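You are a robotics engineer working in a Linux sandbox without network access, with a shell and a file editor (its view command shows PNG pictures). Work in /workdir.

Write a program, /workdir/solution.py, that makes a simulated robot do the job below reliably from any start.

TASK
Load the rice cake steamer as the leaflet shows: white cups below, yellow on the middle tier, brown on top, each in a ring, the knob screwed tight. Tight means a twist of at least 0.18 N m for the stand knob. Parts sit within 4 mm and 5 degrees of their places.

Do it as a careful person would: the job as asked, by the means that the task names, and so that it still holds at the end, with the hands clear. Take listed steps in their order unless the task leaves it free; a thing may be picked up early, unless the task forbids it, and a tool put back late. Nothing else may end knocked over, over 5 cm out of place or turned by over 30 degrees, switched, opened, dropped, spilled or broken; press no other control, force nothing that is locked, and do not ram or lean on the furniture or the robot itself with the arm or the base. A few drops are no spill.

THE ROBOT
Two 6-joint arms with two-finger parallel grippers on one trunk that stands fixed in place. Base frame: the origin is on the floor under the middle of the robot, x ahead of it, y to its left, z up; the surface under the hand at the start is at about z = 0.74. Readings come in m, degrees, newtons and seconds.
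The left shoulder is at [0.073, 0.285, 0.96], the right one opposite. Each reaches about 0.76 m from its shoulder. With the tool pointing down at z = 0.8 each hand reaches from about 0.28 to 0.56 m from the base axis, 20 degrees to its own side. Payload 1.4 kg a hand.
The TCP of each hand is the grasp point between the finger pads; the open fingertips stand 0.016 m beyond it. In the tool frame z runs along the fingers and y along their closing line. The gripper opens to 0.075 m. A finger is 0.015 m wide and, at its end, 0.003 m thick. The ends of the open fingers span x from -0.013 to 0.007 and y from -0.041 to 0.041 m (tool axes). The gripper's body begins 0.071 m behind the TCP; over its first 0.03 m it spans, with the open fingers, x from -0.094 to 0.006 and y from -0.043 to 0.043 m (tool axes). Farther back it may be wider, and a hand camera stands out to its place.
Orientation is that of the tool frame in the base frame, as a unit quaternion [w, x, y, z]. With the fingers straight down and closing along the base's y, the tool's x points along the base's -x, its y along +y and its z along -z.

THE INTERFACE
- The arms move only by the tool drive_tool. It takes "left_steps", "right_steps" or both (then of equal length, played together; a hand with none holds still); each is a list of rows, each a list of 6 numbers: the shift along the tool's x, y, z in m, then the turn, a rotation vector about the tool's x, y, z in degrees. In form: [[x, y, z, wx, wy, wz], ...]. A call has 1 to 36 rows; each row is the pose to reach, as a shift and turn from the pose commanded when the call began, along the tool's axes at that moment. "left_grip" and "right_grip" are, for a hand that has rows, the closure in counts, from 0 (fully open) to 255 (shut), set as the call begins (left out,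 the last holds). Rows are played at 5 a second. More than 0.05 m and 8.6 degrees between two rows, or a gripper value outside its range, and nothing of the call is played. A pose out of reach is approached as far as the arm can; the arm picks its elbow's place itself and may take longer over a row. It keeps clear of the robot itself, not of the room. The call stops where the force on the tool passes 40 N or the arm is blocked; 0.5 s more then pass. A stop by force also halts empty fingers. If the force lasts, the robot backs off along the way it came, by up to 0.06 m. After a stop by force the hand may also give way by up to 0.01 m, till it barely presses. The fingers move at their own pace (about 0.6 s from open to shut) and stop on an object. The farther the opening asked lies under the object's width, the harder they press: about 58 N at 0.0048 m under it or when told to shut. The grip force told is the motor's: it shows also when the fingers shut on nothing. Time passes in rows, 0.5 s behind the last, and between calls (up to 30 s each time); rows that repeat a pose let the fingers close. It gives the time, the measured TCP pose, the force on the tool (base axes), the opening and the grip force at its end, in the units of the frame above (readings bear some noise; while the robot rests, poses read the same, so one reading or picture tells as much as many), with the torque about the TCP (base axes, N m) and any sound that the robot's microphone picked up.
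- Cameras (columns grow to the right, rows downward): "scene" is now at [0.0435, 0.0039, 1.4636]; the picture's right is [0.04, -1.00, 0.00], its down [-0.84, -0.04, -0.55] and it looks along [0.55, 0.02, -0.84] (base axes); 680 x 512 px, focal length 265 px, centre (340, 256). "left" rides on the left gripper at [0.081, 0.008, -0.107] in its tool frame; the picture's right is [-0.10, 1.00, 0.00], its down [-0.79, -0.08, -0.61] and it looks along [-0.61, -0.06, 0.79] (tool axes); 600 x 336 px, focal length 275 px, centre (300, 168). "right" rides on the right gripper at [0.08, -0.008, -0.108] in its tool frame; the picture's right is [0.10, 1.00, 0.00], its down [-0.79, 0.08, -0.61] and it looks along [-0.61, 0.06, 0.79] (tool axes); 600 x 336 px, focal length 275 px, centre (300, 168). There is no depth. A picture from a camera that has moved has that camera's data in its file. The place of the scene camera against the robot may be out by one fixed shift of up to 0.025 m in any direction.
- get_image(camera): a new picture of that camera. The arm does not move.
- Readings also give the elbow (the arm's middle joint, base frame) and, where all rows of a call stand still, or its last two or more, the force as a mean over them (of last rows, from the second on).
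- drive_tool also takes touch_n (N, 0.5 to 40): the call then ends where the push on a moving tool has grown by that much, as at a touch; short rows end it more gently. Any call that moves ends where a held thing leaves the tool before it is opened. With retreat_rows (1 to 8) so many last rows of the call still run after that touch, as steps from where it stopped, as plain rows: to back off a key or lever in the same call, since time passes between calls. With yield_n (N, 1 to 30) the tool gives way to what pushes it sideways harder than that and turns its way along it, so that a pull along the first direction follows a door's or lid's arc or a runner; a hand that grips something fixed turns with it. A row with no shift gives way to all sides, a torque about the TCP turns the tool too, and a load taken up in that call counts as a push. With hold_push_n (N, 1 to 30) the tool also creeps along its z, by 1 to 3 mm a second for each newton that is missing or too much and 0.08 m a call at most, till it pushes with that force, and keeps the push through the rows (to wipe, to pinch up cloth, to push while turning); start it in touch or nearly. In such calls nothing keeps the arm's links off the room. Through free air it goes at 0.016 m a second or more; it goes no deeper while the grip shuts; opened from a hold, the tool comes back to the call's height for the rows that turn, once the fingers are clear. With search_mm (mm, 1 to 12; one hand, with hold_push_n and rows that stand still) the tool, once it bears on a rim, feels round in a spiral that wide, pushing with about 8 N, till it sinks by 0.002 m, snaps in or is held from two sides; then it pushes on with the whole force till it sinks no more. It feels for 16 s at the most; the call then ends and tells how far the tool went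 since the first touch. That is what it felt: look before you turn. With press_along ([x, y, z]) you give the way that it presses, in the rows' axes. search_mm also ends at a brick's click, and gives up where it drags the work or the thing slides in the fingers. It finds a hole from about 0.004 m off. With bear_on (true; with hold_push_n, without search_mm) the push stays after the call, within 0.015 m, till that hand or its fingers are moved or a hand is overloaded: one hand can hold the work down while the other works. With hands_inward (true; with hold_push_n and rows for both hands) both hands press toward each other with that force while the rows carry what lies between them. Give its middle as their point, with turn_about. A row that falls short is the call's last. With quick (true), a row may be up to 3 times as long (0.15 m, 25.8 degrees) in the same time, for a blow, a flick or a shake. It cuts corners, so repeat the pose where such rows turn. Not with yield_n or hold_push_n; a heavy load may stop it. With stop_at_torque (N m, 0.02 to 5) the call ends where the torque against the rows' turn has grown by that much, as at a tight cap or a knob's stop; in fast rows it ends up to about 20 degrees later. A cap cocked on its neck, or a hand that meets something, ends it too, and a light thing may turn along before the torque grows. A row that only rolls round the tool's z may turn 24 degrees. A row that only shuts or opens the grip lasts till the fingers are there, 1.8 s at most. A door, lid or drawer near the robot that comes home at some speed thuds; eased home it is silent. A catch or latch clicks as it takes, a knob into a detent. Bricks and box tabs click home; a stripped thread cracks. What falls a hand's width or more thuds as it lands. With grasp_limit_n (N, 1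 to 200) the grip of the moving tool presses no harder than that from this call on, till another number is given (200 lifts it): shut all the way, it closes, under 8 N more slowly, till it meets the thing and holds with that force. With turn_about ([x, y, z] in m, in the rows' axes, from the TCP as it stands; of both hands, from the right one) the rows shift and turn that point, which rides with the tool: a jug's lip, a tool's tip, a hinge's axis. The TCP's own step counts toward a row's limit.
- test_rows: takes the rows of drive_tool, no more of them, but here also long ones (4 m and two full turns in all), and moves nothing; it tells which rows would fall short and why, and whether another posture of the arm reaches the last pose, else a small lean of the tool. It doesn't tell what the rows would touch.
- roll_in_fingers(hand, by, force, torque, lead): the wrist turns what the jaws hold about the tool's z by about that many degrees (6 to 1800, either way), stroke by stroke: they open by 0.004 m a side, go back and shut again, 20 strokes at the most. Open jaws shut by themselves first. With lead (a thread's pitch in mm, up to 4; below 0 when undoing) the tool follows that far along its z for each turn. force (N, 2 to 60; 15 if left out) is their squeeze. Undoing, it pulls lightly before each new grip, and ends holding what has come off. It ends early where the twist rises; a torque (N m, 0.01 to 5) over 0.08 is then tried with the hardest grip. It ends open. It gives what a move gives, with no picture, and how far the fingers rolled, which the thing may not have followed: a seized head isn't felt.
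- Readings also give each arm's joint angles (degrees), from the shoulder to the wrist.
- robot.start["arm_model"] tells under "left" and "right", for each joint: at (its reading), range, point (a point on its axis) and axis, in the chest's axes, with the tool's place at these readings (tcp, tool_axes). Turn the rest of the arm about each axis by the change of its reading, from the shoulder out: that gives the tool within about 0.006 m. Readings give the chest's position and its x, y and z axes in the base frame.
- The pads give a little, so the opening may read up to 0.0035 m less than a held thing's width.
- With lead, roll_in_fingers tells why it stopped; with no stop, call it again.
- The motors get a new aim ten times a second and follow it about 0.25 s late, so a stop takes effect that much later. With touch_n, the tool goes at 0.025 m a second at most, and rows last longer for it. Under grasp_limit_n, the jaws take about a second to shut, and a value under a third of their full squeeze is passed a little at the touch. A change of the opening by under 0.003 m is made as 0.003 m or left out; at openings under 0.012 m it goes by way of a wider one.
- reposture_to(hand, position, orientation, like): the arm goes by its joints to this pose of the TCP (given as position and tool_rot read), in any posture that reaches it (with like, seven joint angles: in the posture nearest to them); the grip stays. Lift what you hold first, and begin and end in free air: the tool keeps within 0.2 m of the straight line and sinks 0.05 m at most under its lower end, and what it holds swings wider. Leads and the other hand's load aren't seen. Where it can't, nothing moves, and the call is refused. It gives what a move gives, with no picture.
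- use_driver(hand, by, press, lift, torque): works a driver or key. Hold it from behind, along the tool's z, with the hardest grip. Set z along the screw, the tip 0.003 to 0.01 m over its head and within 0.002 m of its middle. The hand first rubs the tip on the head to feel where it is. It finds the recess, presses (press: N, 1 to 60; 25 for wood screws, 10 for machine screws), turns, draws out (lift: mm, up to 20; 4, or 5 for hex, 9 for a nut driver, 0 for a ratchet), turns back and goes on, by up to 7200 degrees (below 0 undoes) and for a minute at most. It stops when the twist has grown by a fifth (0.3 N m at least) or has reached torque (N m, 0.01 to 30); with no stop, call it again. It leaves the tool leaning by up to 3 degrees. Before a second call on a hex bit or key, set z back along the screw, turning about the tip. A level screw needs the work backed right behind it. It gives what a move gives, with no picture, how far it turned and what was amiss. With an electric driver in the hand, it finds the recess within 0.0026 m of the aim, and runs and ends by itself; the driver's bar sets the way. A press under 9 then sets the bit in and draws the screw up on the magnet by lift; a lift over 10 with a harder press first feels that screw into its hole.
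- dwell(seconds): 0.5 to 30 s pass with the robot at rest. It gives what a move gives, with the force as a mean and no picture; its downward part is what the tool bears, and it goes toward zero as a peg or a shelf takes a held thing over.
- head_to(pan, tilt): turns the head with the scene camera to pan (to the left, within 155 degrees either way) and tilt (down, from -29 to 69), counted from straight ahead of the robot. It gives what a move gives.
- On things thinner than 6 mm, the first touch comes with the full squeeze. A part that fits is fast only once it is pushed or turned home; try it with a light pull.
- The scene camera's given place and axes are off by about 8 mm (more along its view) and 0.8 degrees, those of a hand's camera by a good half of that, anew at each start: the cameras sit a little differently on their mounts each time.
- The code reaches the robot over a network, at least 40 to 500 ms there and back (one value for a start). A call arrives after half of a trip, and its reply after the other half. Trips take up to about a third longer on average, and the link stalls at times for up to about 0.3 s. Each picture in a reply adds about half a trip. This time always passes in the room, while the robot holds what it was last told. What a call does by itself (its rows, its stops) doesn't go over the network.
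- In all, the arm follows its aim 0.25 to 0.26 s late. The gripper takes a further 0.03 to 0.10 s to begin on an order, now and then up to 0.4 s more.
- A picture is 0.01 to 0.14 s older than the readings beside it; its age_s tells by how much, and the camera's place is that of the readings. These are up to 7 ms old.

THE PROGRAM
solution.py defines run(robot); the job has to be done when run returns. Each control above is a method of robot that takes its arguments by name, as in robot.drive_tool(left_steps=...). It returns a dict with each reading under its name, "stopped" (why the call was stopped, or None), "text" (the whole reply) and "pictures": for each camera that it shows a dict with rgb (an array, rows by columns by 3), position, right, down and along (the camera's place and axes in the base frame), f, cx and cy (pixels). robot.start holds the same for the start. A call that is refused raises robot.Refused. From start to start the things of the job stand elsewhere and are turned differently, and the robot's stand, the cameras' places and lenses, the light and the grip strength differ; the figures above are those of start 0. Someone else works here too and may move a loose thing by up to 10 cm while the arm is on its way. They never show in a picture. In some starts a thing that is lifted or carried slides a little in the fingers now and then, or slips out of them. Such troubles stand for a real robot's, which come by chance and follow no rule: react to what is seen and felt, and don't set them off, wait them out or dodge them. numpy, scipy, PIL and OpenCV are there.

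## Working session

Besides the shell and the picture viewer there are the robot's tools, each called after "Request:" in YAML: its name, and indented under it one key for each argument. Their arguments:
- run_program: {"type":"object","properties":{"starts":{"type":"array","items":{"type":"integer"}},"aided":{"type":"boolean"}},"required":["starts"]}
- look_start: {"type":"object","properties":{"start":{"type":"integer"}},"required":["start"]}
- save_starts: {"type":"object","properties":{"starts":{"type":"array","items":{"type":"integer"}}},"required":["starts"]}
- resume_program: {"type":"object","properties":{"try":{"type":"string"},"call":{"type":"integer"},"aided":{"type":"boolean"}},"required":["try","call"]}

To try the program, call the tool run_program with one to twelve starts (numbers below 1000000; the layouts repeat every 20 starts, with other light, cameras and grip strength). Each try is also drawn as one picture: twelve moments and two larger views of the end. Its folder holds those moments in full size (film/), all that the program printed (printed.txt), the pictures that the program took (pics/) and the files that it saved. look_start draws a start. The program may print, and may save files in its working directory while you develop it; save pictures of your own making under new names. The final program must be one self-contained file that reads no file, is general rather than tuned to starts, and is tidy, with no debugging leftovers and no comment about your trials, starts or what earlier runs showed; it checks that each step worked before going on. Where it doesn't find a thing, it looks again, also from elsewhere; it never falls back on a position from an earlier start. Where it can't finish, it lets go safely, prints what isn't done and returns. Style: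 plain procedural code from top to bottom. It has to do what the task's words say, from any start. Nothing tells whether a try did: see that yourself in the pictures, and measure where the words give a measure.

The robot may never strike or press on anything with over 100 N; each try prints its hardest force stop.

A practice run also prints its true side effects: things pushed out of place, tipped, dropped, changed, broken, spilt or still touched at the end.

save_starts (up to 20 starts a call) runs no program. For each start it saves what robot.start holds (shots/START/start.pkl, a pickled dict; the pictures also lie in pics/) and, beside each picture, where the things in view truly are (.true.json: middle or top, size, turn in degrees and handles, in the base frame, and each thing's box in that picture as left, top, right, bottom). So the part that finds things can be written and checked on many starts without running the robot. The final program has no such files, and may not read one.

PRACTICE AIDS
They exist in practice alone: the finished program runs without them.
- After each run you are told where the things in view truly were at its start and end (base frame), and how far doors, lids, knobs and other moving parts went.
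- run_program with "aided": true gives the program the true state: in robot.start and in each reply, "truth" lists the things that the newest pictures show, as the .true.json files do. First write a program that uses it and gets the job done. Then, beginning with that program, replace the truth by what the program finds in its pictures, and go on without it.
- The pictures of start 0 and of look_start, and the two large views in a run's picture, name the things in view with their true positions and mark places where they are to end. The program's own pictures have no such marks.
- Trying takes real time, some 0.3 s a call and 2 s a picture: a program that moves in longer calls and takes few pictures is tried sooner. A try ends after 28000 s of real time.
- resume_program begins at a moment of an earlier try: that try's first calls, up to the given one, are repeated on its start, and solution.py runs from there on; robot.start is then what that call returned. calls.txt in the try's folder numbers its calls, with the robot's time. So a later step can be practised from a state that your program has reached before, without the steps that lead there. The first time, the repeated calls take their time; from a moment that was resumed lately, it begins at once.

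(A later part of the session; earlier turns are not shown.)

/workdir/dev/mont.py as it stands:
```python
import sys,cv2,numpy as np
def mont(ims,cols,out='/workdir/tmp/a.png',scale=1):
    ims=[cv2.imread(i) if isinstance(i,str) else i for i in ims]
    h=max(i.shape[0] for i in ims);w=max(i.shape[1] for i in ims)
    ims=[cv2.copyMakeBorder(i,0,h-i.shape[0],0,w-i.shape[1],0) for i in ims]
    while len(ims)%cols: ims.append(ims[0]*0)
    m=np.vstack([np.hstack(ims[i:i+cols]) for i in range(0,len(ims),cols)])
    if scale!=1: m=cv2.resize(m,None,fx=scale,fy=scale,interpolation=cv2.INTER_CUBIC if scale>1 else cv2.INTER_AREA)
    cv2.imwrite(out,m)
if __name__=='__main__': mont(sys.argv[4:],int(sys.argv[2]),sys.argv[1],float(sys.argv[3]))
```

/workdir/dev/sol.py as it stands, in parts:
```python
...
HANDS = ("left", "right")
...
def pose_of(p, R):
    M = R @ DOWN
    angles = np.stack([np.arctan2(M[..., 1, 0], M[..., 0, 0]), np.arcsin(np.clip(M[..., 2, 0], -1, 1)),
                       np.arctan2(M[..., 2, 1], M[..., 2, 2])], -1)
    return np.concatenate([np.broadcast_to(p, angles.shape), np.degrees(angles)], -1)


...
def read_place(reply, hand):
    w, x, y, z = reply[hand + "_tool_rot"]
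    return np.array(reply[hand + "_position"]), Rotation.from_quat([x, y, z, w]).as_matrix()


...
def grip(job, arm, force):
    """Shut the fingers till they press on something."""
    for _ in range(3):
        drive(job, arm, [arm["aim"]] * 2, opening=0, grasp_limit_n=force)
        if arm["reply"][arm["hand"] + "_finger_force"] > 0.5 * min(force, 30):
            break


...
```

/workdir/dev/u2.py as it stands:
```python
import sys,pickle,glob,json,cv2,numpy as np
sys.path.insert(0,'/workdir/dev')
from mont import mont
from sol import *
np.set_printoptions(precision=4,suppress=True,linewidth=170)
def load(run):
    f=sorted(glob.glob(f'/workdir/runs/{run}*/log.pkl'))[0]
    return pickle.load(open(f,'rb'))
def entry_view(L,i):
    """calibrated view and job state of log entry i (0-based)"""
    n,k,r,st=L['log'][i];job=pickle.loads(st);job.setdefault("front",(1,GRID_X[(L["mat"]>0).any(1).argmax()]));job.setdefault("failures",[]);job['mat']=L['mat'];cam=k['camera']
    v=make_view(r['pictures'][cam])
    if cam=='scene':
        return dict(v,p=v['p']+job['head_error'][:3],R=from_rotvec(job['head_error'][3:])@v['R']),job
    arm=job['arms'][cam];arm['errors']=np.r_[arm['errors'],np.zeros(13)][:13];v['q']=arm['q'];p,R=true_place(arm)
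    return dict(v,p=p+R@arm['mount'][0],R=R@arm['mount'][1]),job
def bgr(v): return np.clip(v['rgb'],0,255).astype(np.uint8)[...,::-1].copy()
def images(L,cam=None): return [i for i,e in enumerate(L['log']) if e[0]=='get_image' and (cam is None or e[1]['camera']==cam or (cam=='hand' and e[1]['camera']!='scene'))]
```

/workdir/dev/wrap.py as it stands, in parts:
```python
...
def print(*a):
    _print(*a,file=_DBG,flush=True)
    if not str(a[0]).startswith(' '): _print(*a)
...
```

```bash
cd /workdir; grep -l "held thing left" runs/*/debug.txt runs/*/printed.txt 2>/dev/null | sed 's/\/[a-z]*.txt//' | sort -u | while read d; do echo $d $(grep -h "^GRIP_FORCES" $d/solution.py) $(grep -h "held thing left" $d/debug.txt $d/printed.txt 2>/dev/null | cut -c1-50 | tr '\n' ';') ; done; cat dev/tr.py
```

```text
runs/026_start36 GRIP_FORCES = {"cup": 20, "knob": 40, "tier": 200} [54] drive_tool stopped in row 5 (left hand): th; [449] drive_tool stopped in row 8 (left hand): t; [1046] drive_tool stopped in row 6 (left hand): ;
runs/028_start45 GRIP_FORCES = {"cup": 20, "knob": 40, "tier": 200} [252] drive_tool stopped in row 7 (right hand): ;
runs/029_start48 GRIP_FORCES = {"cup": 20, "knob": 40, "tier": 200} [128] drive_tool stopped in row 7 (right hand): ;
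runs/033_start60 GRIP_FORCES = {"cup": 30, "knob": 40, "tier": 200} [244] drive_tool stopped in row 15 (left hand): ;
runs/034_start70 GRIP_FORCES = {"cup": 30, "knob": 40, "tier": 200} [492] drive_tool stopped in row 8 (right hand): ;
runs/034_start74 GRIP_FORCES = {"cup": 30, "knob": 40, "tier": 200} [338] drive_tool stopped in row 4 (left hand): t;
runs/034_start78 GRIP_FORCES = {"cup": 30, "knob": 40, "tier": 200} [427] drive_tool stopped in row 12 (right hand):;
runs/035_start81 GRIP_FORCES = {"cup": 30, "knob": 40, "tier": 200} [51] drive_tool stopped in row 8 (left hand): th;
runs/035_start82 GRIP_FORCES = {"cup": 30, "knob": 40, "tier": 200} [236] drive_tool stopped in row 6 (right hand): ;
runs/035_start83 GRIP_FORCES = {"cup": 30, "knob": 40, "tier": 200} [308] drive_tool stopped in row 7 (left hand): t;
runs/035_start87 GRIP_FORCES = {"cup": 30, "knob": 40, "tier": 200} [207] drive_tool stopped in row 8 (left hand): t;
runs/035_start90 GRIP_FORCES = {"cup": 30, "knob": 40, "tier": 200} [404] drive_tool stopped in row 7 (right hand): ;
# tr.py run from to : per call, what moved
from u2 import *
L=load(sys.argv[1]);last={}
for i,(n,k,r,st) in enumerate(L['log']):
    T={(t['name'],tuple(t['centre']),t.get('tilt',0)) for t in r.get('truth',[])}
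    new=[t for t in T if t not in last and not any(t[0]==u[0] and np.linalg.norm(np.subtract(t[1],u[1]))<0.0018 and abs(t[2]-u[2])<2 for u in last)]
    last=dict.fromkeys([u for u in last if not any(u[0]==t[0] and np.linalg.norm(np.subtract(t[1],u[1]))<0.02 for t in new)]+new)
    if int(sys.argv[2])<=i+1<=int(sys.argv[3]) and n!='dwell' and (new or len(sys.argv)>4):
        h='left' if 'left_steps' in k or k.get('hand')=='left' else 'right'
        print(i+1,n[:5],h[0],len(k.get(h+'_steps',[])),r.get('time_s'),r.get(h+'_position'),r.get(h+'_opening'),r.get(h+'_finger_force'),[(t[0].replace(' batter cup',''),t[1],t[2]) for t in new],[l for l in r['text'].split('\n') if 'heard' in l or 'stopped' in l][:1])
```

```bash
cd /workdir/dev; python3 tr.py 035_start81 40 100; python3 tr.py 035_start82 226 240; sed -n 44,56p ../runs/035_start81/calls.txt | cut -c1-250
```

```text
51 drive l 8 101.3 [0.3437, -0.0729, 0.8217] 0.0 2.6 [('white', (0.252, -0.048, 0.02), 79)] ['heard: thud']
53 drive l 22 107.3 [0.2482, 0.4972, 0.9491] 0.0 2.8 [('brown', (0.37, -0.099, 0.764), 0)] []
235 drive r 8 517.1 [0.4674, -0.365, 0.824] 0.0457 30.7 [('yellow', (0.47, -0.362, 0.802), 1)] []
236 drive r 24 520.5 [0.4982, -0.2336, 0.8974] 0.0 41.0 [('yellow', (0.599, -0.436, 0.761), 79)] ['stopped in row 6 (right hand): the held thing left the tool; the commanded pose is now the measured one']
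237 repos r 0 521.6 [0.4981, -0.2334, 0.8975] 0.0 41.0 [('yellow', (0.603, -0.426, 0.761), 79)] []
239 get_i r 0 None None None None [('green napkin', (0.538, -0.516, 0.762), 0)] []
240 drive r 19 533.4 [0.4982, -0.219, 0.8797] 0.075 0.0 [('blue prep board', (0.345, 0.053, 0.745), 0), ('rice cake steamer leaflet', (0.658, 0.155, 0.873), 0)] []
44 88.4 s get_image
45 91.7 s drive_tool
46 92.9 s dwell
47 93.0 s get_image
48 94.9 s drive_tool
49 95.7 s drive_tool
50 97.8 s drive_tool
51 101.3 s drive_tool
52 102.2 s reposture_to
53 107.3 s drive_tool
54 110.1 s drive_tool
55 110.3 s get_image
56 117.8 s drive_tool
```

```bash
cd /workdir/dev; cat > t56.py <<'E'
from u2 import *
import os
for d in sorted(glob.glob('/workdir/runs/0[23]*')):
    if not os.path.exists(d+'/log.pkl'): continue
    txt=''.join(open(d+'/'+f).read() for f in ('debug.txt','printed.txt') if os.path.exists(d+'/'+f))
    if 'held thing left' not in txt: continue
    L=load(os.path.basename(d));log=L['log']
    for i,(n,k,r,st) in enumerate(log):
        if r.get('stopped') and 'held thing left' in r['stopped']:
            h='left' if 'left_steps' in k else 'right'
            g=max(j for j in range(i) if 'grasp_limit_n' in log[j][1])
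            p0,R0=read_place(log[i-1][2],h);p1,R1=read_place(r,h)
            def near(T,p): 
                T=[t for t in T if 'cup' in t['name'] or 'knob' in t['name'] or 'tier' in t['name']]
                return min(T,key=lambda t:np.linalg.norm(t['centre']-p))
            if 'truth' not in r: print(d,i,'no truth');continue
            b=near(log[i-1][2]['truth'],p0)
            old={tuple(t['centre']) for t in log[i-1][2]['truth']}
            aft=[[(t['centre'],t['tilt']) for t in log[j][2]['truth'] if t['name']==b['name'] and min(np.linalg.norm(np.subtract(t['centre'],o)) for o in old)>0.002] for j in (i,i+1)]
            print(os.path.basename(d),i+1,h,b['name'][:6],'F',log[g][1]['grasp_limit_n'],'grip call',g+1,'t since grip %.1f..%.1f'%(log[i-1][2].get('time_s',0)-log[g][2]['time_s'],r['time_s']-log[g][2]['time_s']),r['stopped'][11:17],'/',len(k[h+'_steps']),'\n    from',pose_of(p0,R0).round(3),'to',pose_of(p1,R1).round(3),'open',log[i-1][2].get(h+'_opening'),r[h+'_opening'],r[h+'_finger_force'],'\n    cup',b['centre'],b['tilt'],'->',aft,[l for l in r['text'].split('\n') if 'heard' in l])
E
python3 t56.py
```

```text
026_start36 54 left white  F 20 grip call 52 t since grip 2.4..5.0 row 5  / 14 
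    from [  0.388  -0.068   0.829 -47.883  20.382   0.359] to [  0.473  -0.012   0.845 -57.788  20.778   2.941] open 0.0463 0.0255 0.0 
    cup [0.398, -0.05, 0.803] 1 -> [[([0.411, -0.062, 0.771], 79)], [([0.411, -0.062, 0.771], 79)]] []
026_start36 449 left white  F 20 grip call 447 t since grip 2.4..6.2 row 8  / 21 
    from [  0.387  -0.231   0.842 -49.88   46.975  -0.407] to [  0.393  -0.084   0.849 -43.95   46.09    0.055] open 0.0463 0.0169 0.0 
    cup [0.399, -0.21, 0.804] 0 -> [[([0.406, -0.126, 0.792], 0)], [([0.406, -0.126, 0.792], 0)]] []
026_start36 1046 left white  F 20 grip call 1045 t since grip 0.0..3.1 row 6  / 8 
    from [  0.423   0.186   0.781 -18.397  20.657   0.785] to [  0.428   0.184   0.828 -18.421  21.363   0.787] open 0.0458 0.0177 0.0 
    cup [0.425, 0.194, 0.764] 0 -> [[([0.429, 0.19, 0.764], 0)], [([0.429, 0.19, 0.764], 0)]] []
028_start45 252 right brown  F 20 grip call 251 t since grip 0.0..2.2 row 7  / 8 
    from [ 0.297  0.1    0.785 59.64   4.066  0.18 ] to [ 0.297  0.097  0.825 59.485  3.397  0.171] open 0.0462 0.0343 0.0 
    cup [0.295, 0.107, 0.764] 0 -> [[([0.294, 0.105, 0.764], 0)], [([0.294, 0.105, 0.764], 0)]] []
029_start48 128 right white  F 20 grip call 127 t since grip 0.0..2.5 row 7  / 8 
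    from [ 0.248 -0.267  0.776 70.812 19.963 -1.347] to [ 0.251 -0.268  0.822 71.002 20.083 -2.031] open 0.0456 0.0226 0.0 
    cup [0.249, -0.264, 0.764] 0 -> [[([0.239, -0.253, 0.764], 0)], [([0.239, -0.253, 0.764], 0)]] []
033_start60 244 left white  F 30 grip call 242 t since grip 2.2..11.3 row 15 / 21 
    from [   0.372   -0.153    0.831 -158.065  -29.652    8.406] to [  0.304   0.031   0.823 -87.514 -25.826   4.311] open 0.046 0.0241 0.1 
    cup [0.38, -0.143, 0.8] 1 -> [[([0.465, -0.012, 0.028], 67)], [([0.363, 0.031, 0.014], 0)]] ['heard: thud, thud']
034_start70 492 right brown  F 30 grip call 491 t since grip 0.0..3.2 row 8  / 8 
    from [ 0.636 -0.279  0.784 -0.656 29.549 -0.656] to [ 0.639 -0.278  0.826 -0.657 29.438 -0.657] open 0.0459 0.0011 0.1 
    cup [0.63, -0.28, 0.76] 22 -> [[([0.677, -0.246, 0.761], 79)], [([0.677, -0.246, 0.761], 79)]] []
034_start74 338 left steame F 200 grip call 336 t since grip 2.2..3.9 row 4  / 17 
    from [ 0.514  0.362  0.831 -1.319 10.434  0.581] to [ 0.519  0.304  0.907 -4.594 12.723  0.859] open 0.0208 0.0 46.1 
    cup [0.517, 0.362, 0.815] 0 -> [[([0.52, 0.353, 0.771], 0)], [([0.52, 0.353, 0.771], 0)]] []
034_start78 427 right brown  F 30 grip call 425 t since grip 2.2..5.8 row 12 / 27 
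    from [  0.306  -0.345   0.818 -59.689  35.249   1.332] to [  0.383  -0.11    0.906 -24.03   34.401   2.272] open 0.0456 0.0211 0.0 
    cup [0.305, -0.345, 0.809] 0 -> [[([0.384, -0.191, 0.764], 0)], [([0.384, -0.191, 0.764], 0)]] []
035_start81 51 left white  F 30 grip call 50 t since grip 0.0..3.5 row 8  / 8 
    from [  0.342  -0.074   0.778 -53.594  11.194  -0.521] to [  0.344  -0.073   0.822 -53.444  11.035  -0.484] open 0.0459 0.0 2.6 
    cup [0.34, -0.09, 0.764] 0 -> [[([0.252, -0.048, 0.02], 79)], [([0.252, -0.048, 0.02], 79)]] ['heard: thud']
035_start82 236 right yellow F 30 grip call 234 t since grip 2.6..6.0 row 6  / 24 
    from [ 0.467 -0.365  0.824 -8.923 18.71  -0.157] to [ 0.498 -0.234  0.897  8.07  19.608 -0.231] open 0.0457 0.0 41.0 
    cup [0.47, -0.362, 0.802] 1 -> [[([0.599, -0.436, 0.761], 79)], [([0.603, -0.426, 0.761], 79)]] []
035_start83 308 left yellow F 30 grip call 307 t since grip 0.0..2.3 row 7  / 8 
    from [ 0.425 -0.055  0.782 26.508 24.927 -2.588] to [ 0.428 -0.055  0.826 26.748 24.91  -2.639] open 0.0462 0.0235 0.0 
    cup [0.43, -0.048, 0.764] 0 -> [[([0.432, -0.05, 0.764], 0)], [([0.432, -0.05, 0.764], 0)]] []
035_start87 207 left yellow F 30 grip call 206 t since grip 0.0..2.1 row 8  / 8 
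    from [  0.393  -0.148   0.783 -53.214  21.767  -2.281] to [  0.397  -0.15    0.828 -52.994  22.386  -2.274] open 0.0458 0.029 0.1 
    cup [0.398, -0.147, 0.764] 0 -> [[([0.386, -0.162, 0.764], 0)], [([0.386, -0.162, 0.764], 0)]] []
035_start90 404 right brown  F 30 grip call 402 t since grip 2.3..4.9 row 7  / 31 
    from [  0.431  -0.438   0.82  -19.399  38.774  -0.752] to [ 0.5   -0.307  0.913  0.559 39.407 -0.2  ] open 0.046 0.0163 0.1 
    cup [0.435, -0.431, 0.796] 0 -> [[([0.483, -0.416, 0.761], 79)], [([0.483, -0.416, 0.761], 79)]] []
```

```bash
cd /workdir; for d in $(ls runs | cut -c1-3 | sort -u); do f=$(ls -d runs/${d}_* | head -1); echo $d $(ls -d runs/${d}_* | wc -l) $(grep -ho 'GRIP_FORCES = .*\|grasp_limit_n *= *[0-9a-zA-Z_]*\|CUP_GRIP.*=.*\|shut_on(job, arm, [a-z]*, [0-9]*' $f/solution.py | sort -u | tr '\n' ';' | cut -c1-160); done; F='trim True\|sink\|see_top True\|straight True\|see_again.*True\|check_ring True'; for s in 80 83 86 95 115; do echo == $s;  grep -v "$F" runs/035_start$s/debug.txt | grep -v 'plan_move\|set_down\|tighten 0.[01]\|torque grew\|STEP\|any_grip\|plan_tier\|True' | cut -c1-130; done
```

```text
002 1
003 1
004 1
005 1
006 4
007 1
008 1 grasp_limit_n=15;
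009 1
010 1
011 1
012 12 grasp_limit_n=15;
013 1 grasp_limit_n=15;
014 3
015 1 grasp_limit_n=15;
016 1 grasp_limit_n=15;
017 1 grasp_limit_n=force;shut_on(job, arm, thing, ;
018 1 grasp_limit_n=force;shut_on(job, arm, thing, ;
019 1 grasp_limit_n=force;shut_on(job, arm, thing, ;
020 1 GRIP_FORCES = {"cup": 20, "knob": 40, "tier": 200};grasp_limit_n=force;
021 1 GRIP_FORCES = {"cup": 20, "knob": 40, "tier": 200};grasp_limit_n=force;
022 1 GRIP_FORCES = {"cup": 20, "knob": 40, "tier": 200};grasp_limit_n=force;
023 1 GRIP_FORCES = {"cup": 20, "knob": 40, "tier": 200};grasp_limit_n=force;
024 1 GRIP_FORCES = {"cup": 20, "knob": 40, "tier": 200};grasp_limit_n=force;
025 1 GRIP_FORCES = {"cup": 20, "knob": 40, "tier": 200};grasp_limit_n=force;
026 1 GRIP_FORCES = {"cup": 20, "knob": 40, "tier": 200};grasp_limit_n=force;
027 1 GRIP_FORCES = {"cup": 20, "knob": 40, "tier": 200};grasp_limit_n=force;
028 12 GRIP_FORCES = {"cup": 20, "knob": 40, "tier": 200};grasp_limit_n=force;
029 4 GRIP_FORCES = {"cup": 20, "knob": 40, "tier": 200};grasp_limit_n=force;
030 1 GRIP_FORCES = {"cup": 20, "knob": 40, "tier": 200};grasp_limit_n=force;
031 1 GRIP_FORCES = {"cup": 20, "knob": 40, "tier": 200};grasp_limit_n=force;
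032 1 GRIP_FORCES = {"cup": 20, "knob": 40, "tier": 200};grasp_limit_n=force;
033 8 GRIP_FORCES = {"cup": 30, "knob": 40, "tier": 200};grasp_limit_n=force;
034 12 GRIP_FORCES = {"cup": 30, "knob": 40, "tier": 200};grasp_limit_n=force;
035 12 GRIP_FORCES = {"cup": 30, "knob": 40, "tier": 200};grasp_limit_n=force;
== 80
  [39] adjust n=23 max=2.0 med=0.9 (2.2s)
  [40] notice fresh [(None, array([ 0.35 , -0.074]))] missing [] (3.6s)
  [71] check_ring None 0.66 [-0.4 -1.   0.5] lean 2.6 (0.1s)
  [97] check_ring None 0.60 [ 0.4 -1.1  0.7] lean 0.9 (0.1s)
  [165] check_ring None 0.58 [-1.5 -0.5  1.2] lean 8.2 (0.1s)
  [393] put_in_ring FAILED (0.5s)
  [418] see_top False [0. 0. 0.] -0.0
  [422] put_in_ring FAILED (0.3s)
  [438] put_in_ring FAILED (0.4s)
  [468] put_in_ring FAILED (0.6s)
  [471] see_top False [0. 0. 0.] -0.0
  [475] put_in_ring FAILED (0.3s)
  [494] see_top False [0. 0. 0.] 0.0
  [498] put_in_ring FAILED (0.2s)
  [515] put_in_ring FAILED (0.4s)
  [538] see_top False [0. 0. 0.] -0.0
  [542] put_in_ring FAILED (0.5s)
  [545] see_top False [0. 0. 0.] 0.0
  [549] put_in_ring FAILED (0.3s)
  [568] see_top False [0. 0. 0.] -0.0
  [572] put_in_ring FAILED (0.3s)
  [572] travel FAILED [  0.4772  -0.0373   0.9221 -88.1546 -30.       0.    ] (5.0s)
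  [572] put_in_ring FAILED (5.0s)
  [604] put_in_ring FAILED (0.5s)
  [619] check_ring False 0.65 [-0.4  0.4  1.5] lean 8.7 (0.1s)
  [637] see_top False [0. 0. 0.] -0.0
  [641] put_in_ring FAILED (0.4s)
  [682] put_in_ring FAILED (10.9s)
  [694] see_again  False 0.31 [ 1.4 -2.2 -1.2] lean 7.7
  [695] take FAILED (1.9s)
  [697] notice fresh [(None, array([ 0.35 , -0.074]))] missing ['brown'] (3.0s)
  [720] see_top False [0. 0. 0.] -0.0
  [724] put_in_ring FAILED (0.3s)
  [727] see_top False [0. 0. 0.] 0.0
  [731] put_in_ring FAILED (0.4s)
  [787] put_in_ring FAILED (0.7s)
  [813] see_top False [0. 0. 0.] -0.0
  [818] check_ring False 0.52 [ 1.  -0.1  1.4] lean 11.1 (0.0s)
  [851] see_top False [0. 0. 0.] -0.0
  [877] plan_stroke (array([18.738, 35.   ,  0.   ]), array([-86.262,  35.   ,   0.   ])) (0.0s)
  [1114] tighten 0.46 (0.1s)
  [1117] screw_down 0.46 (1.3s)
The steamer is loaded and its knob is tight.
== 83
  [39] adjust n=20 max=2.2 med=0.8 (2.4s)
  [40] notice fresh [(None, array([0.335, 0.228]))] missing [] (3.5s)
  [139] check_ring None 0.55 [-1.1 -2.6  0.8] lean 0.9 (0.1s)
  [194] check_ring None 0.52 [-1.1 -1.3  1.2] lean 3.1 (0.1s)
  [197] see_top False [0. 0. 0.] 0.0
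  [200] check_ring None 0.34 [-1.5 -0.2 -0.2] lean 1.3 (0.1s)
  [308] drive_tool stopped in row 7 (left hand): the held thing left the tool; the commanded pose is now the measured one ['stoppe
  [308] straight False off [ 2.  -0.2 -0.5] room 30.6 (0.0s)
  [308] take FAILED (0.7s)
  [311] notice fresh [(None, array([0.335, 0.228]))] missing [] (3.4s)
  [333] check_ring None 0.71 [-1.2 -0.8 -1.1] lean 2.1 (0.1s)
  [355] trim False n=10 from [ 6.1 -0.2] z 0.0 to [10.6  2. ]
  [370] trim False n=10 from [6.5 1.3] z 0.0 to [6.9 0.3]
  [385] trim False n=10 from [4.2 0.2] z 0.0 to [6.5 0.7]
  [387] take FAILED (2.1s)
  [403] trim False n=10 from [ 4.1 -0.4] z 0.0 to [5.9 0.7]
  [418] trim False n=10 from [ 3.  -0.2] z 0.0 to [5.5 0.2]
  [464] put_in_ring FAILED (0.5s)
  [589] drive_tool None ["right hand out of reach, approached as far as the arm can: row 1 (row 1: the arm can't take that pose fr
  [589] trim False n=10 from [ 5.3 -1.1] z 4.2 to [12.3  8.5]
  [603] trim False n=10 from [ 1.7 -2.2] z 22.8 to [ 3.4 -2.4]
  [617] trim False n=10 from [-1.9  2.1] z 15.4 to [-2.6 -2.8]
  [618] put_in_ring FAILED (0.6s)
  [656] see_top False [0. 0. 0.] 0.0
  [693] check_ring None 0.73 [-0.6  0.5 -0.2] lean 1.3 (0.1s)
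  [696] see_top False [0. 0. 0.] -0.0
  [717] plan_stroke (array([39.1008, 35.    ,  0.    ]), array([-95.8992,  35.    ,   0.    ])) (0.0s)
  [1017] tighten 0.45 (0.0s)
  [1020] screw_down 0.45 (1.8s)
The steamer is loaded and its knob is tight.
== 86
  [40] adjust n=17 max=3.8 med=1.2 (1.8s)
  [41] notice fresh [(None, array([0.333, 0.216]))] missing [] (3.7s)
  [78] see_top False [0. 0. 0.] 0.0
  [82] put_in_ring FAILED (0.6s)
  [109] check_ring None 0.70 [-0.9 -0.7 -0.4] lean 2.6 (0.1s)
  [113] check_ring None 0.35 [-0.8 -0.6 -1.4] lean 1.3 (0.1s)
  [286] put_in_ring FAILED (0.6s)
  [342] check_ring None 0.75 [-0.1 -0.7 -1.1] lean 1.5 (0.1s)
  [555] plan_stroke (array([54.7003, 35.    ,  0.    ]), array([-80.2997,  35.    ,   0.    ])) (0.0s)
  [1066] tighten 0.46 (0.1s)
  [1069] screw_down 0.46 (2.7s)
  [1072] see_top False [0. 0. 0.] -0.0
  [1075] see_top False [0. 0. 0.] -0.0
The steamer is loaded and its knob is tight.
== 95
  [40] adjust n=22 max=2.7 med=1.0 (2.8s)
  [41] notice fresh [(None, array([0.376, 0.185]))] missing ['brown'] (3.4s)
  [183] check_ring None 0.56 [-1.1  0.1 -2.8] lean 2.8 (0.1s)
  [279] put_in_ring FAILED (0.7s)
  [375] check_ring None 0.67 [-0.8  0.7  0.8] lean 3.9 (0.1s)
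  [464] put_in_ring FAILED (0.5s)
  [473] check_ring False 0.67 [-0.1 -0.9  0.9] lean 9.6 (0.1s)
  [600] plan_stroke (array([39.2741, 30.    ,  0.    ]), array([-95.7259,  30.    ,   0.    ])) (0.0s)
  [1128] tighten 0.34 (0.1s)
  [1131] screw_down 0.34 (2.9s)
The steamer is loaded and its knob is tight.
== 115
  [41] adjust n=22 max=2.7 med=1.0 (2.9s)
  [42] notice fresh [(None, array([0.378, 0.184]))] missing ['brown'] (3.7s)
  [143] check_ring None 0.57 [-0.4 -0.4 -3.3] lean 2.0 (0.1s)
  [189] check_ring None 0.53 [-1.7 -0.1 -0.3] lean 4.5 (0.1s)
  [291] put_in_ring FAILED (0.6s)
  [300] check_ring False 0.67 [-0.8 -0.   0.9] lean 6.0 (0.0s)
  [314] see_top False [0. 0. 0.] -0.0
  [318] put_in_ring FAILED (0.6s)
  [515] check_ring None 0.73 [-0.6 -0.2 -0.2] lean 1.3 (0.1s)
  [590] check_ring False 0.48 [-1.6  1.4  0.1] lean 5.2 (0.0s)
  [615] check_ring False 0.51 [-2.2  1.1  0.8] lean 6.4 (0.0s)
  [640] check_ring False 0.48 [-2.5  0.4  0.9] lean 5.9 (0.0s)
  [665] check_ring False 0.48 [-1.3  1.7  0.6] lean 6.2 (0.0s)
  [688] check_ring False 0.48 [-1.7  1.3  0.5] lean 5.8 (0.1s)
  [713] check_ring False 0.50 [-2.1  0.6  0.8] lean 6.6 (0.1s)
  [736] check_ring False 0.46 [-2.1  0.9  0.9] lean 7.4 (0.0s)
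  [758] check_ring False 0.50 [-0.7  1.7  0.5] lean 6.7 (0.0s)
  [779] check_ring False 0.52 [-1.9  0.6  0.8] lean 6.2 (0.1s)
  [806] check_ring False 0.45 [-1.5  1.6  0.6] lean 7.1 (0.0s)
  [923] feel_for_post False (2.3s)
  [1020] feel_for_post False (2.2s)
  [1124] feel_for_post False (2.2s)
  [1154] plan_stroke (array([42.0285, 15.    ,  0.    ]), array([-92.9715,  15.    ,   0.    ])) (0.0s)
  [1285] tighten 0.5 (0.0s)
  [1288] screw_down 0.5 (0.6s)
The steamer is loaded and its knob is tight.grep: runs/002_start1/solution.py: No such file or directory
```

```bash
cd /workdir; awk -F'[][]' '$2>=370 && $2<=700' runs/035_start80/debug.txt | cut -c1-170
```

```text
  [372] see_again  True 0.80 [ 0.2 -0.3 -0.2] lean 1.0
  [376] see_again  True 0.56 [ 0.2  0.2 -0.3] lean 0.7
  [377] trim True n=1 from [-0.3  3.8] z 0.0 to [ 0.1 -0.1]
  [380] straight True off [ -0.3   2.1 -11.1] room 15.3 (0.0s)
  [383] see_again held True 0.43 [-0.1 -0.6 -1. ] lean 2.8
  [383] see_top True [ 1.5 -0.6  0.8] -0.0
  [384] straight True off [ -1.3   1.1 -12.4] room 18.8 (0.0s)
  [387] see_again held True 0.42 [ 0.3 -0.   0.1] lean 1.1
  [387] see_top True [-0.9 -0.2 -0.3] 0.0
  [388] straight True off [  0.1   4.4 -10.4] room 23.7 (0.0s)
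  [391] see_again held True 0.41 [ 0.5 -0.2  0.1] lean 0.7
  [391] see_top True [-0.3  0.4 -0.2] 0.1
  [392] straight True off [-0.4  3.5 -9.2] room 23.7 (0.0s)
  [393] put_in_ring FAILED (0.5s)
  [396] see_again held True 0.41 [-0.1 -0.1 -0.1] lean 3.4
  [396] see_top True [-0.3  1.1 -0.7] -0.0
  [397] trim True n=0 from [0.  0.3] z 4.7 to [0.  0.3]
  [398] sink n=1 off [ 0.4 -0.5 -3.2]
  [403] see_top True [ 0.  -1.1  0.5] -0.5
  [403] check_ring True 0.58 [-1.4  1.9 -3.1] lean 0.4 (0.1s)
  [403] plan_move right brown [ 0.592 -0.15   0.777] take [16. 35.] leave [-17.  35.] ring 3 (0.1s)
  [408] see_again  True 0.80 [ 0.3  0.1 -0.2] lean 1.2
  [412] see_again  True 0.65 [-0.8 -0.2 -0.4] lean 0.7
  [412] trim True n=0 from [-0.8 -1.4] z 0.0 to [-0.8 -1.4]
  [415] straight True off [-1.5 -0.8 -9.4] room 49.0 (0.0s)
  [418] see_again held True 0.53 [ 1.2 -0.  -0.8] lean 0.7
  [418] see_top False [0. 0. 0.] -0.0
  [422] see_top True [-0.9 -1.6 -0.6] -0.1
  [422] find_stand True (0.1s)
  [422] put_in_ring FAILED (0.3s)
  [425] see_again held True 0.49 [ 0.7  0.7 -0.8] lean 1.0
  [425] see_top True [ 0.2  0.1 -0.1] -0.0
  [426] straight True off [ -3.4   0.  -11.9] room 25.8 (0.0s)
  [430] see_again held True 0.49 [ 0.1  0.1 -0.1] lean 0.8
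  [430] see_top True [ 0.3  0.2 -0.3] -0.1
  [431] straight True off [ -1.9  -1.3 -12.6] room 26.7 (0.0s)
  [436] see_again held True 0.48 [ 0.3  0.3 -0.1] lean 0.4
  [436] see_top True [-0.3  0.3 -0.3] -0.1
  [437] straight True off [-2.  -1.8 -7.9] room 25.7 (0.0s)
  [438] put_in_ring FAILED (0.4s)
  [441] sink n=1 off [-0.9  0.4 -2.8]
  [443] straight True off [ 1.  -1.8 -9.5] room 16.6 (0.0s)
  [443] set_down [0.48  0.144 0.75 ] [24. 35.  0.] lean 1
  [443] plan_move left brown [0.37  0.029 0.777] take [-41.  35.] leave [-35.  35.] ring 3 (0.1s)
  [448] see_again  True 0.72 [ 0.2 -0.2 -0.2] lean 0.7
  [451] see_again  True 0.53 [-0.  -1.1 -1.2] lean 1.2
  [452] trim True n=1 from [-3.2  2.6] z 0.0 to [1.  0.2]
  [458] see_again held True 0.47 [-0.4  0.1  0.6] lean 1.2
  [458] see_top True [1.4 0.5 1.6] 0.2
  [459] straight True off [-1.5  1.6 -9.1] room 14.5 (0.0s)
  [462] see_again held True 0.48 [ 0.1 -0.2 -0.2] lean 1.1
  [462] see_top True [ 0.2 -0.5 -0. ] -0.0
  [463] straight True off [ -0.6   3.3 -11. ] room 15.7 (0.0s)
  [464] straight True off [ 1.4 -1.8 10.7] room 7.9 (0.0s)
  [466] see_again held True 0.49 [ 2.  -1.3 -1.5] lean 0.8
  [466] see_top True [-0.9 -0.7  0.1] 0.4
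  [467] straight True off [ -1.3   0.9 -11.3] room 23.3 (0.0s)
  [468] put_in_ring FAILED (0.6s)
  [471] see_again held True 0.44 [ 0.2 -0.  -0.2] lean 2.2
  [471] see_top False [0. 0. 0.] -0.0
  [475] see_top True [-0.9  2.2  0.6] 0.3
  [475] find_stand True (0.1s)
  [475] put_in_ring FAILED (0.3s)
  [478] sink n=1 off [ 0.3  1.2 -2.5]
  [480] straight True off [ 0.2  0.9 -7.2] room 45.1 (0.0s)
  [480] set_down [ 0.408 -0.096  0.75 ] [ 4. 35.  0.] lean 2
  [480] plan_move right brown [ 0.362 -0.409  0.778] take [-20.  35.] leave [-17.  35.] ring 3 (0.1s)
  [484] see_again  True 0.77 [-0.2  0.1  0.1] lean 1.4
  [487] see_again  True 0.65 [-0.3 -0.  -1.4] lean 1.2
  [488] trim True n=1 from [-4.2  1.7] z 0.0 to [-0.7 -0.2]
  [494] see_again held True 0.50 [0.  0.4 0.4] lean 1.5
  [494] see_top False [0. 0. 0.] 0.0
  [498] see_top True [ 0.2 -1.4 -1.5] -0.2
  [498] find_stand True (0.1s)
  [498] put_in_ring FAILED (0.2s)
  [501] see_again held True 0.43 [ 0.3  0.5 -1.3] lean 1.7
  [501] see_top True [-0.5  0.  -0.7] 0.1
  [502] straight True off [ -2.6  -2.8 -13.1] room 25.0 (0.0s)
  [509] see_again held True 0.43 [ 0.6  0.7 -0.4] lean 0.6
  [509] see_top True [ 0.5 -0.3  0.2] -0.3
  [510] straight True off [ -2.   -2.1 -11.6] room 25.1 (0.0s)
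  [513] see_again held True 0.43 [ 0.6  0.1 -0.2] lean 0.5
  [513] see_top True [-0.5  0.1 -0.1] -0.2
  [514] straight True off [ -0.6  -3.7 -11.1] room 25.6 (0.0s)
  [515] put_in_ring FAILED (0.4s)
  [518] sink n=1 off [-1.1 -1.  -3.2]
  [520] straight True off [-0.9 -1.1 -9.7] room 32.5 (0.0s)
  [520] set_down [ 0.624 -0.12   0.75 ] [33. 35.  0.] lean 2
  [520] plan_move left brown [0.477 0.141 0.778] take [-21.  40.] leave [-65.  40.] ring 3 (0.1s)
  [525] see_again  True 0.71 [ 0.4 -0.2 -0.3] lean 0.5
  [528] see_again  True 0.54 [ 1.5 -0.5 -1.1] lean 1.3
  [531] trim True n=3 from [-3.2  2.1] z 0.0 to [-1.1 -0.6]
  [538] see_again held True 0.36 [-0.4 -0.   0.2] lean 2.2
  [538] see_top False [0. 0. 0.] -0.0
  [542] see_top True [-0.2  0.5  1.3] -0.2
  [542] find_stand True (0.1s)
  [542] put_in_ring FAILED (0.5s)
  [545] see_again held True 0.43 [-0.2  0.   0.2] lean 1.5
  [545] see_top False [0. 0. 0.] 0.0
  [549] see_top True [0.6 2.1 0.2] 0.2
  [549] find_stand True (0.1s)
  [549] put_in_ring FAILED (0.3s)
  [552] sink n=1 off [1.5 0.6 0.2]
  [554] straight True off [-0.1  1.7 -7.3] room 26.1 (0.0s)
  [554] set_down [ 0.408 -0.168  0.75 ] [-8. 35.  0.] lean 4
  [554] plan_move right brown [ 0.407 -0.092  0.778] take [143. -30.] leave [148. -30.] ring 3 (0.1s)
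  [559] see_again  True 0.87 [-0.  -0.   0.3] lean 0.6
  [562] see_again  True 0.89 [-0.3 -0.4 -1.1] lean 0.5
  [562] trim True n=0 from [-1.  -0.9] z 0.0 to [-1.  -0.9]
  [568] see_again held True 0.71 [ 0.2 -0.3 -0.1] lean 0.8
  [568] see_top False [0. 0. 0.] -0.0
  [572] see_top True [-0.8 -1.8 -1.5] -0.1
  [572] find_stand True (0.1s)
  [572] put_in_ring FAILED (0.3s)
  [572] travel FAILED [  0.4772  -0.0373   0.9221 -88.1546 -30.       0.    ] (5.0s)
  [572] put_in_ring FAILED (5.0s)
  [575] sink n=1 off [ 0.9 -0.8 -0.9]
  [577] straight True off [-0.8 -1.9 -8.8] room 15.3 (0.0s)
  [577] set_down [0.432 0.096 0.75 ] [159. -30.  -0.] lean 1
  [577] plan_move right brown [ 0.619 -0.121  0.778] take [33. 35.] leave [80. 35.] ring 3 (0.1s)
  [581] see_again  True 0.80 [ 0.2  0.1 -0.2] lean 0.9
  [587] see_again  True 0.63 [-0.4 -0.7 -0. ] lean 0.8
  [588] trim True n=1 from [3.  1.5] z 0.0 to [-0.9 -0.3]
  [591] straight True off [ -3.2  -0.7 -11.3] room 32.0 (0.0s)
  [594] see_again held True 0.53 [ 0.   0.8 -0. ] lean 2.3
  [594] see_top True [-0.6 -0.2 -0.3] 0.0
  [595] straight True off [ -0.1  -2.8 -10.5] room 12.0 (0.0s)
  [598] see_again held True 0.51 [-0.1  0.3 -0.1] lean 0.9
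  [598] see_top True [ 0.1 -0.1  0.1] 0.0
  [599] straight True off [ 0.1 -2.9 -9.5] room 11.2 (0.0s)
  [602] see_again held True 0.50 [ 0.   0.1 -0. ] lean 0.5
  [602] see_top True [ 0.  -0.3 -0.5] -0.1
  [603] straight True off [-0.6 -2.2 -9.9] room 12.5 (0.0s)
  [604] put_in_ring FAILED (0.5s)
  [607] see_again held True 0.46 [ 0.5  0.6 -0.4] lean 0.6
  [607] see_top True [ 0.2 -0.2  0.5] 0.4
  [613] trim True n=5 from [-1.4 -0.8] z 8.4 to [-0.7 -0.5]
  [615] sink n=2 off [2.4 2.9 0.7]
  [619] see_top True [ 0.5 -0.7 -0.3] 0.1
  [619] check_ring False 0.65 [-0.4  0.4  1.5] lean 8.7 (0.1s)
  [619] plan_move left brown [ 0.407 -0.165  0.778] take [-53.  40.] leave [-65.  40.] ring 3 (0.1s)
  [624] see_again  True 0.73 [ 0.2 -0.5 -0.3] lean 0.9
  [628] see_again  True 0.50 [-0.4 -0.9 -0.5] lean 0.7
  [631] trim True n=3 from [ 2.1 -1.7] z 0.0 to [ 1.2 -0.9]
  [634] straight True off [-0.   2.  -9.4] room 48.3 (0.0s)
  [637] see_again held True 0.36 [ 0.  -0.2  0.6] lean 2.3
  [637] see_top False [0. 0. 0.] -0.0
  [641] see_top True [-0.2  1.7  1.6] -0.1
  [641] find_stand True (0.1s)
  [641] put_in_ring FAILED (0.4s)
  [644] see_again held True 0.45 [-0.1 -0.1 -0.1] lean 2.1
  [644] see_top True [ 1.7  0.2 -1. ] -0.5
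  [645] trim True n=0 from [ 0.3 -0.1] z 10.9 to [ 0.3 -0.1]
  [646] sink n=1 off [ 0.  -0.2  0.4]
  [648] straight True off [-0.1  0.  -8.9] room 32.3 (0.0s)
  [653] see_top True [-0.2  1.   1.5] 0.8
  [653] check_ring True 0.56 [-0.3  0.3 -0.5] lean 2.1 (0.1s)
  [653] plan_move right brown [0.431 0.093 0.778] take [159. -30.] leave [-92. -30.] ring 3 (0.1s)
  [658] see_again  True 0.89 [-0.   0.  -0.2] lean 0.5
  [659] straight True off [-0.7 -4.2 -4.8] room 15.4 (0.0s)
  [661] see_again  True 0.91 [-0.3 -0.7 -0.1] lean 0.3
  [662] trim True n=1 from [-3.  -2.4] z 0.0 to [-0.3  1.2]
  [665] straight True off [ -1.7  -3.3 -10.3] room 15.3 (0.0s)
  [670] see_again held True 0.80 [0.2 1.3 0.1] lean 1.2
  [670] see_top True [-1.4 -2.5 -1.8] -0.1
  [671] straight True off [ -1.6  -1.5 -11.9] room 3.6 (0.0s)
  [672] straight True off [-0.5 -2.2 -8.7] room 3.9 (0.0s)
  [675] see_again held True 0.80 [-0.   0.1 -0.1] lean 0.5
  [675] see_top True [ 0.7 -1.1 -0.4] -0.3
  [676] straight True off [ -1.6  -0.8 -10.7] room 3.9 (0.0s)
  [677] straight True off [-0.4 -0.9 -7.7] room 3.8 (0.0s)
  [680] see_again held True 0.80 [ 0.   0.  -0.1] lean 1.2
  [680] see_top True [-0.3  0.   0.1] -0.1
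  [681] straight True off [ -0.9  -0.9 -12.6] room 4.0 (0.0s)
  [682] straight True off [-0.2 -1.6 -8.2] room 4.2 (0.0s)
  [682] put_in_ring FAILED (10.9s)
  [685] sink n=1 off [-0.3 -0.8 -1.6]
  [687] straight True off [ -2.9  -0.9 -10.4] room 13.0 (0.0s)
  [687] set_down [ 0.576 -0.12   0.75 ] [-93. -30.  -0.] lean 2
  [687] plan_move right brown [0.551 0.032 0.884] take [34. 35.] leave [19. 35.] ring 0 (0.1s)
  [691] see_again  True 0.62 [-0.4 -0.3  0.9] lean 7.9
  [692] straight True off [ -1.5  -2.6 -10.1] room 21.0 (0.0s)
  [694] see_again  False 0.31 [ 1.4 -2.2 -1.2] lean 7.7
  [695] take FAILED (1.9s)
  [697] see_top True [0.8 1.3 0.3] 0.0
  [697] notice fresh [(None, array([ 0.35 , -0.074]))] missing ['brown'] (3.0s)
```

```bash
cd /workdir/dev; cat > t57.py <<'E'
from u2 import *
import re
for d in sorted(glob.glob('/workdir/runs/03[45]*')):
    txt=open(d+'/debug.txt').read()
    offs=[[float(x) for x in m.split()] for m in re.findall(r'straight True off \[([^\]]*)\]',txt)]
    L=pickle.load(open(d+'/log.pkl','rb'));job=pickle.loads(L['end'])
    z=np.array(offs).reshape(-1,3)[:,2]
    print(d[-11:],len(z),'low %d high %d'%((z<-5).sum(),(z>5).sum()),' '.join('%s %s %s'%(h[0],job['arms'][h]['lag'][0].round(1),job['arms'][h]['lag'][1].round(1)) for h in HANDS))
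E
python3 t57.py; awk -F'[][]' '$2>=40 && $2<=200' ../runs/035_start80/debug.txt | grep 'straight\|plan_move\|trim' | cut -c1-120
```

```text
034_start68 30 low 24 high 4 l [-0.4 -1.2 -1.1 -0.8 -0.5 -0.5] [0.5 1.4 0.7 0.5 0.8 0.8] r [-0.6 -0.9 -0.9 -0.4 -0.6 -0.8] [0.5 1.  0.6 0.5 0.7 0.6]
034_start69 5 low 5 high 0 l [-0.5 -1.1 -1.2 -0.6 -0.8 -0.6] [0.4 1.1 0.7 0.6 0.9 0.9] r [-0.6 -1.3 -0.7 -0.7 -0.7 -0.5] [0.6 1.3 0.8 0.5 0.8 0.6]
034_start70 31 low 26 high 2 l [-0.5 -1.1 -1.3 -0.6 -0.7 -0.6] [0.4 1.2 0.6 0.7 0.4 0.9] r [-0.6 -0.9 -1.2 -0.8 -0.8 -0.6] [0.6 1.6 0.6 0.6 0.8 0.6]
034_start71 9 low 8 high 0 l [-0.4 -1.1 -1.  -0.5 -0.7 -0.6] [0.4 1.  0.6 0.6 0.7 0.5] r [-0.3 -0.9 -1.2 -0.7 -0.6 -0.5] [0.3 1.2 0.6 0.8 0.8 0.6]
034_start72 20 low 20 high 0 l [-0.6 -1.1 -0.6 -0.8 -0.8 -0.7] [0.5 1.1 0.7 0.4 0.9 0.7] r [-0.6 -1.  -0.8 -0.7 -0.6 -0.6] [0.5 1.2 0.9 0.4 0.7 0.7]
034_start73 32 low 30 high 2 l [-0.3 -1.  -1.1 -0.7 -0.6 -0.7] [0.4 1.1 0.5 0.6 0.7 0.8] r [-0.3 -1.  -1.1 -0.7 -0.9 -0.7] [0.5 0.8 0.6 0.8 0.8 0.6]
034_start74 34 low 24 high 7 l [-0.4 -1.2 -1.3 -0.8 -0.5 -0.8] [0.4 1.5 0.6 0.6 0.6 0.7] r [-0.5 -1.4 -1.  -0.7 -0.8 -0.7] [0.6 1.  0.7 0.8 0.8 0.7]
034_start75 55 low 50 high 5 l [-0.4 -1.  -1.1 -0.4 -0.7 -0.5] [0.4 1.5 0.4 0.7 0.6 0.7] r [-0.2 -1.1 -1.  -0.6 -0.7 -0.7] [0.5 1.4 0.6 0.6 0.8 0.5]
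034_start76 57 low 46 high 11 l [-0.2 -0.8 -0.5 -0.8 -0.7 -0.8] [0.6 1.  0.7 0.5 0.8 0.8] r [-0.6 -0.7 -1.  -0.9 -0.7 -0.7] [0.4 1.4 0.6 0.7 0.8 0.7]
034_start77 33 low 29 high 1 l [-0.7 -1.2 -0.7 -0.5 -0.6 -0.7] [0.4 1.3 0.7 0.7 0.8 0.7] r [-0.5 -0.8 -1.2 -0.9 -0.7 -0.7] [0.4 1.5 0.5 0.9 0.8 0.7]
034_start78 27 low 17 high 2 l [-0.4 -1.2 -0.9 -0.9 -0.9 -0.5] [0.9 1.9 0.9 0.7 0.7 0.7] r [-0.4 -1.  -0.7 -0.9 -0.7 -0.6] [0.5 1.2 0.8 0.5 0.8 0.7]
034_start79 40 low 34 high 3 l [-0.3 -1.  -1.2 -0.8 -0.7 -0.7] [0.5 1.5 0.6 0.9 0.7 0.8] r [-0.5 -0.8 -0.9 -1.1 -0.7 -0.7] [0.3 1.2 0.7 0.6 0.9 0.6]
35_start115 44 low 39 high 4 l [-0.6 -1.4 -1.  -0.8 -0.6 -0.5] [0.4 1.5 0.8 0.6 0.7 0.8] r [-0.7 -1.  -0.7 -0.8 -0.7 -0.6] [0.4 1.1 0.8 0.3 0.8 0.7]
35_start135 53 low 47 high 4 l [-0.4 -1.1 -1.7 -0.8 -0.7 -0.6] [0.5 1.8 0.8 1.  0.9 0.8] r [-0.5 -0.8 -0.9 -0.7 -0.7 -0.6] [0.4 1.2 0.6 0.6 0.8 0.6]
035_start80 70 low 64 high 4 l [-0.2 -0.8 -1.  -1.  -0.8 -0.6] [0.5 1.5 0.6 0.6 0.9 0.6] r [-0.4 -1.  -1.1 -0.7 -0.8 -0.5] [0.4 1.2 0.7 0.3 0.7 0.7]
035_start81 18 low 11 high 4 l [-0.5 -0.9 -1.  -0.7 -0.8 -0.6] [0.6 1.2 0.7 0.6 0.7 0.5] r [-0.8 -1.2 -1.1 -0.6 -1.1 -0.6] [0.4 1.1 1.  0.8 0.7 0.7]
035_start82 10 low 9 high 0 l [-0.5 -1.  -1.3 -0.4 -1.  -0.7] [0.6 1.3 0.5 0.8 0.9 0.8] r [-0.7 -1.  -0.7 -0.5 -0.9 -0.5] [0.5 1.1 0.6 0.5 0.8 0.7]
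035_start83 40 low 27 high 9 l [-0.5 -1.  -1.5 -0.8 -0.6 -0.7] [0.5 1.8 0.5 1.  0.7 0.8] r [-0.3 -1.6 -1.1 -0.9 -0.8 -0.7] [0.5 1.2 1.1 0.6 0.6 0.7]
035_start84 14 low 13 high 0 l [-0.5 -1.  -0.8 -0.6 -0.8 -0.8] [0.5 0.9 0.8 0.6 0.7 0.8] r [-0.5 -1.1 -1.  -0.5 -0.8 -0.8] [0.3 1.1 0.5 0.6 0.8 0.8]
035_start85 31 low 30 high 0 l [-0.7 -1.1 -0.8 -0.4 -0.7 -0.5] [0.7 1.  0.7 0.5 0.9 0.8] r [-0.5 -1.1 -0.9 -0.5 -0.8 -0.7] [0.5 1.4 0.6 0.5 0.8 0.6]
035_start86 43 low 36 high 6 l [-0.6 -1.1 -1.4 -0.7 -0.8 -0.7] [0.7 1.5 0.6 0.7 1.  0.8] r [-0.6 -0.9 -0.9 -0.6 -0.8 -0.4] [0.4 1.4 0.7 0.4 0.8 0.7]
035_start87 22 low 17 high 0 l [-0.4 -1.2 -1.2 -0.6 -0.7 -0.7] [0.5 1.2 0.7 0.7 0.8 0.8] r [-0.4 -1.3 -0.9 -0.5 -0.8 -0.5] [0.5 1.  0.8 0.9 0.8 0.6]
035_start90 40 low 34 high 3 l [-0.7 -1.3 -1.  -0.8 -0.8 -0.6] [0.5 1.2 0.9 0.5 0.7 0.7] r [-0.5 -0.9 -1.2 -0.8 -0.7 -0.5] [0.5 1.5 0.7 0.6 0.9 0.6]
035_start95 42 low 37 high 4 l [-0.4 -1.1 -1.2 -0.4 -0.8 -0.6] [0.6 1.6 0.6 0.7 0.8 0.7] r [-0.4 -0.7 -1.2 -0.7 -0.7 -0.5] [0.4 1.6 0.7 0.6 0.9 0.7]
  [40] plan_move right white [ 0.412 -0.316  0.778] take [-63. -25.] leave [-85. -25.] ring 3 (0.4s)
  [47] trim True n=0 from [-0.5  0.7] z 0.0 to [-0.5  0.7]
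  [54] straight True off [ -2.2  -1.4 -10.3] room 11.2 (0.0s)
  [55] straight True off [ -3.3  -0.7 -10.3] room 11.3 (0.0s)
  [59] straight True off [ -2.3  -1.6 -10.7] room 11.8 (0.0s)
  [60] straight True off [-2.  -1.2 -8.3] room 11.8 (0.0s)
  [65] trim True n=2 from [ 2.4 -1.2] z 11.5 to [-0.9 -0.4]
  [68] straight True off [-1.3 -1.3 -8. ] room 12.1 (0.0s)
  [76] plan_move right white [ 0.488 -0.157  0.778] take [-64. -25.] leave [144. -25.] ring 1 (0.3s)
  [83] trim True n=0 from [-0.5 -0.9] z 0.0 to [-0.5 -0.9]
  [92] trim True n=0 from [ 0.5 -0.1] z 10.2 to [ 0.5 -0.1]
  [102] plan_move right white [ 0.594 -0.308  0.778] take [-1. 35.] leave [39. 35.] ring 2 (0.1s)
  [109] trim True n=0 from [1.2 0.8] z 0.0 to [1.2 0.8]
  [112] straight True off [-2.   0.1 -6.7] room 56.4 (0.0s)
  [116] trim True n=0 from [-0.8 -0.5] z 10.0 to [-0.8 -0.5]
  [123] plan_move right white [ 0.594 -0.23   0.778] take [ 7. 20.] leave [49. 20.] ring None (2.3s)
  [131] trim True n=2 from [ 1.9 -0.6] z 0.0 to [ 1.2 -0.7]
  [134] straight True off [-2.1 -1.5 -7. ] room 25.2 (0.0s)
  [139] straight True off [ 0.  -2.3 -6.5] room 26.2 (0.0s)
  [139] plan_move left white [0.405 0.094 0.778] take [ 37. -30.] leave [ 84. -30.] ring 0 (0.1s)
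  [147] trim True n=1 from [-3.7 -0.2] z 0.0 to [-1.  -0.3]
  [159] trim True n=3 from [1.5 2.2] z 7.3 to [0.3 0.2]
  [180] trim True n=0 from [-0.7 -0.6] z 0.0 to [-0.7 -0.6]
  [192] trim True n=5 from [ 0.8 -2.7] z 8.4 to [0.  0.4]
  [197] straight True off [ 4.3 -4.   4.4] room 31.1 (0.0s)
```

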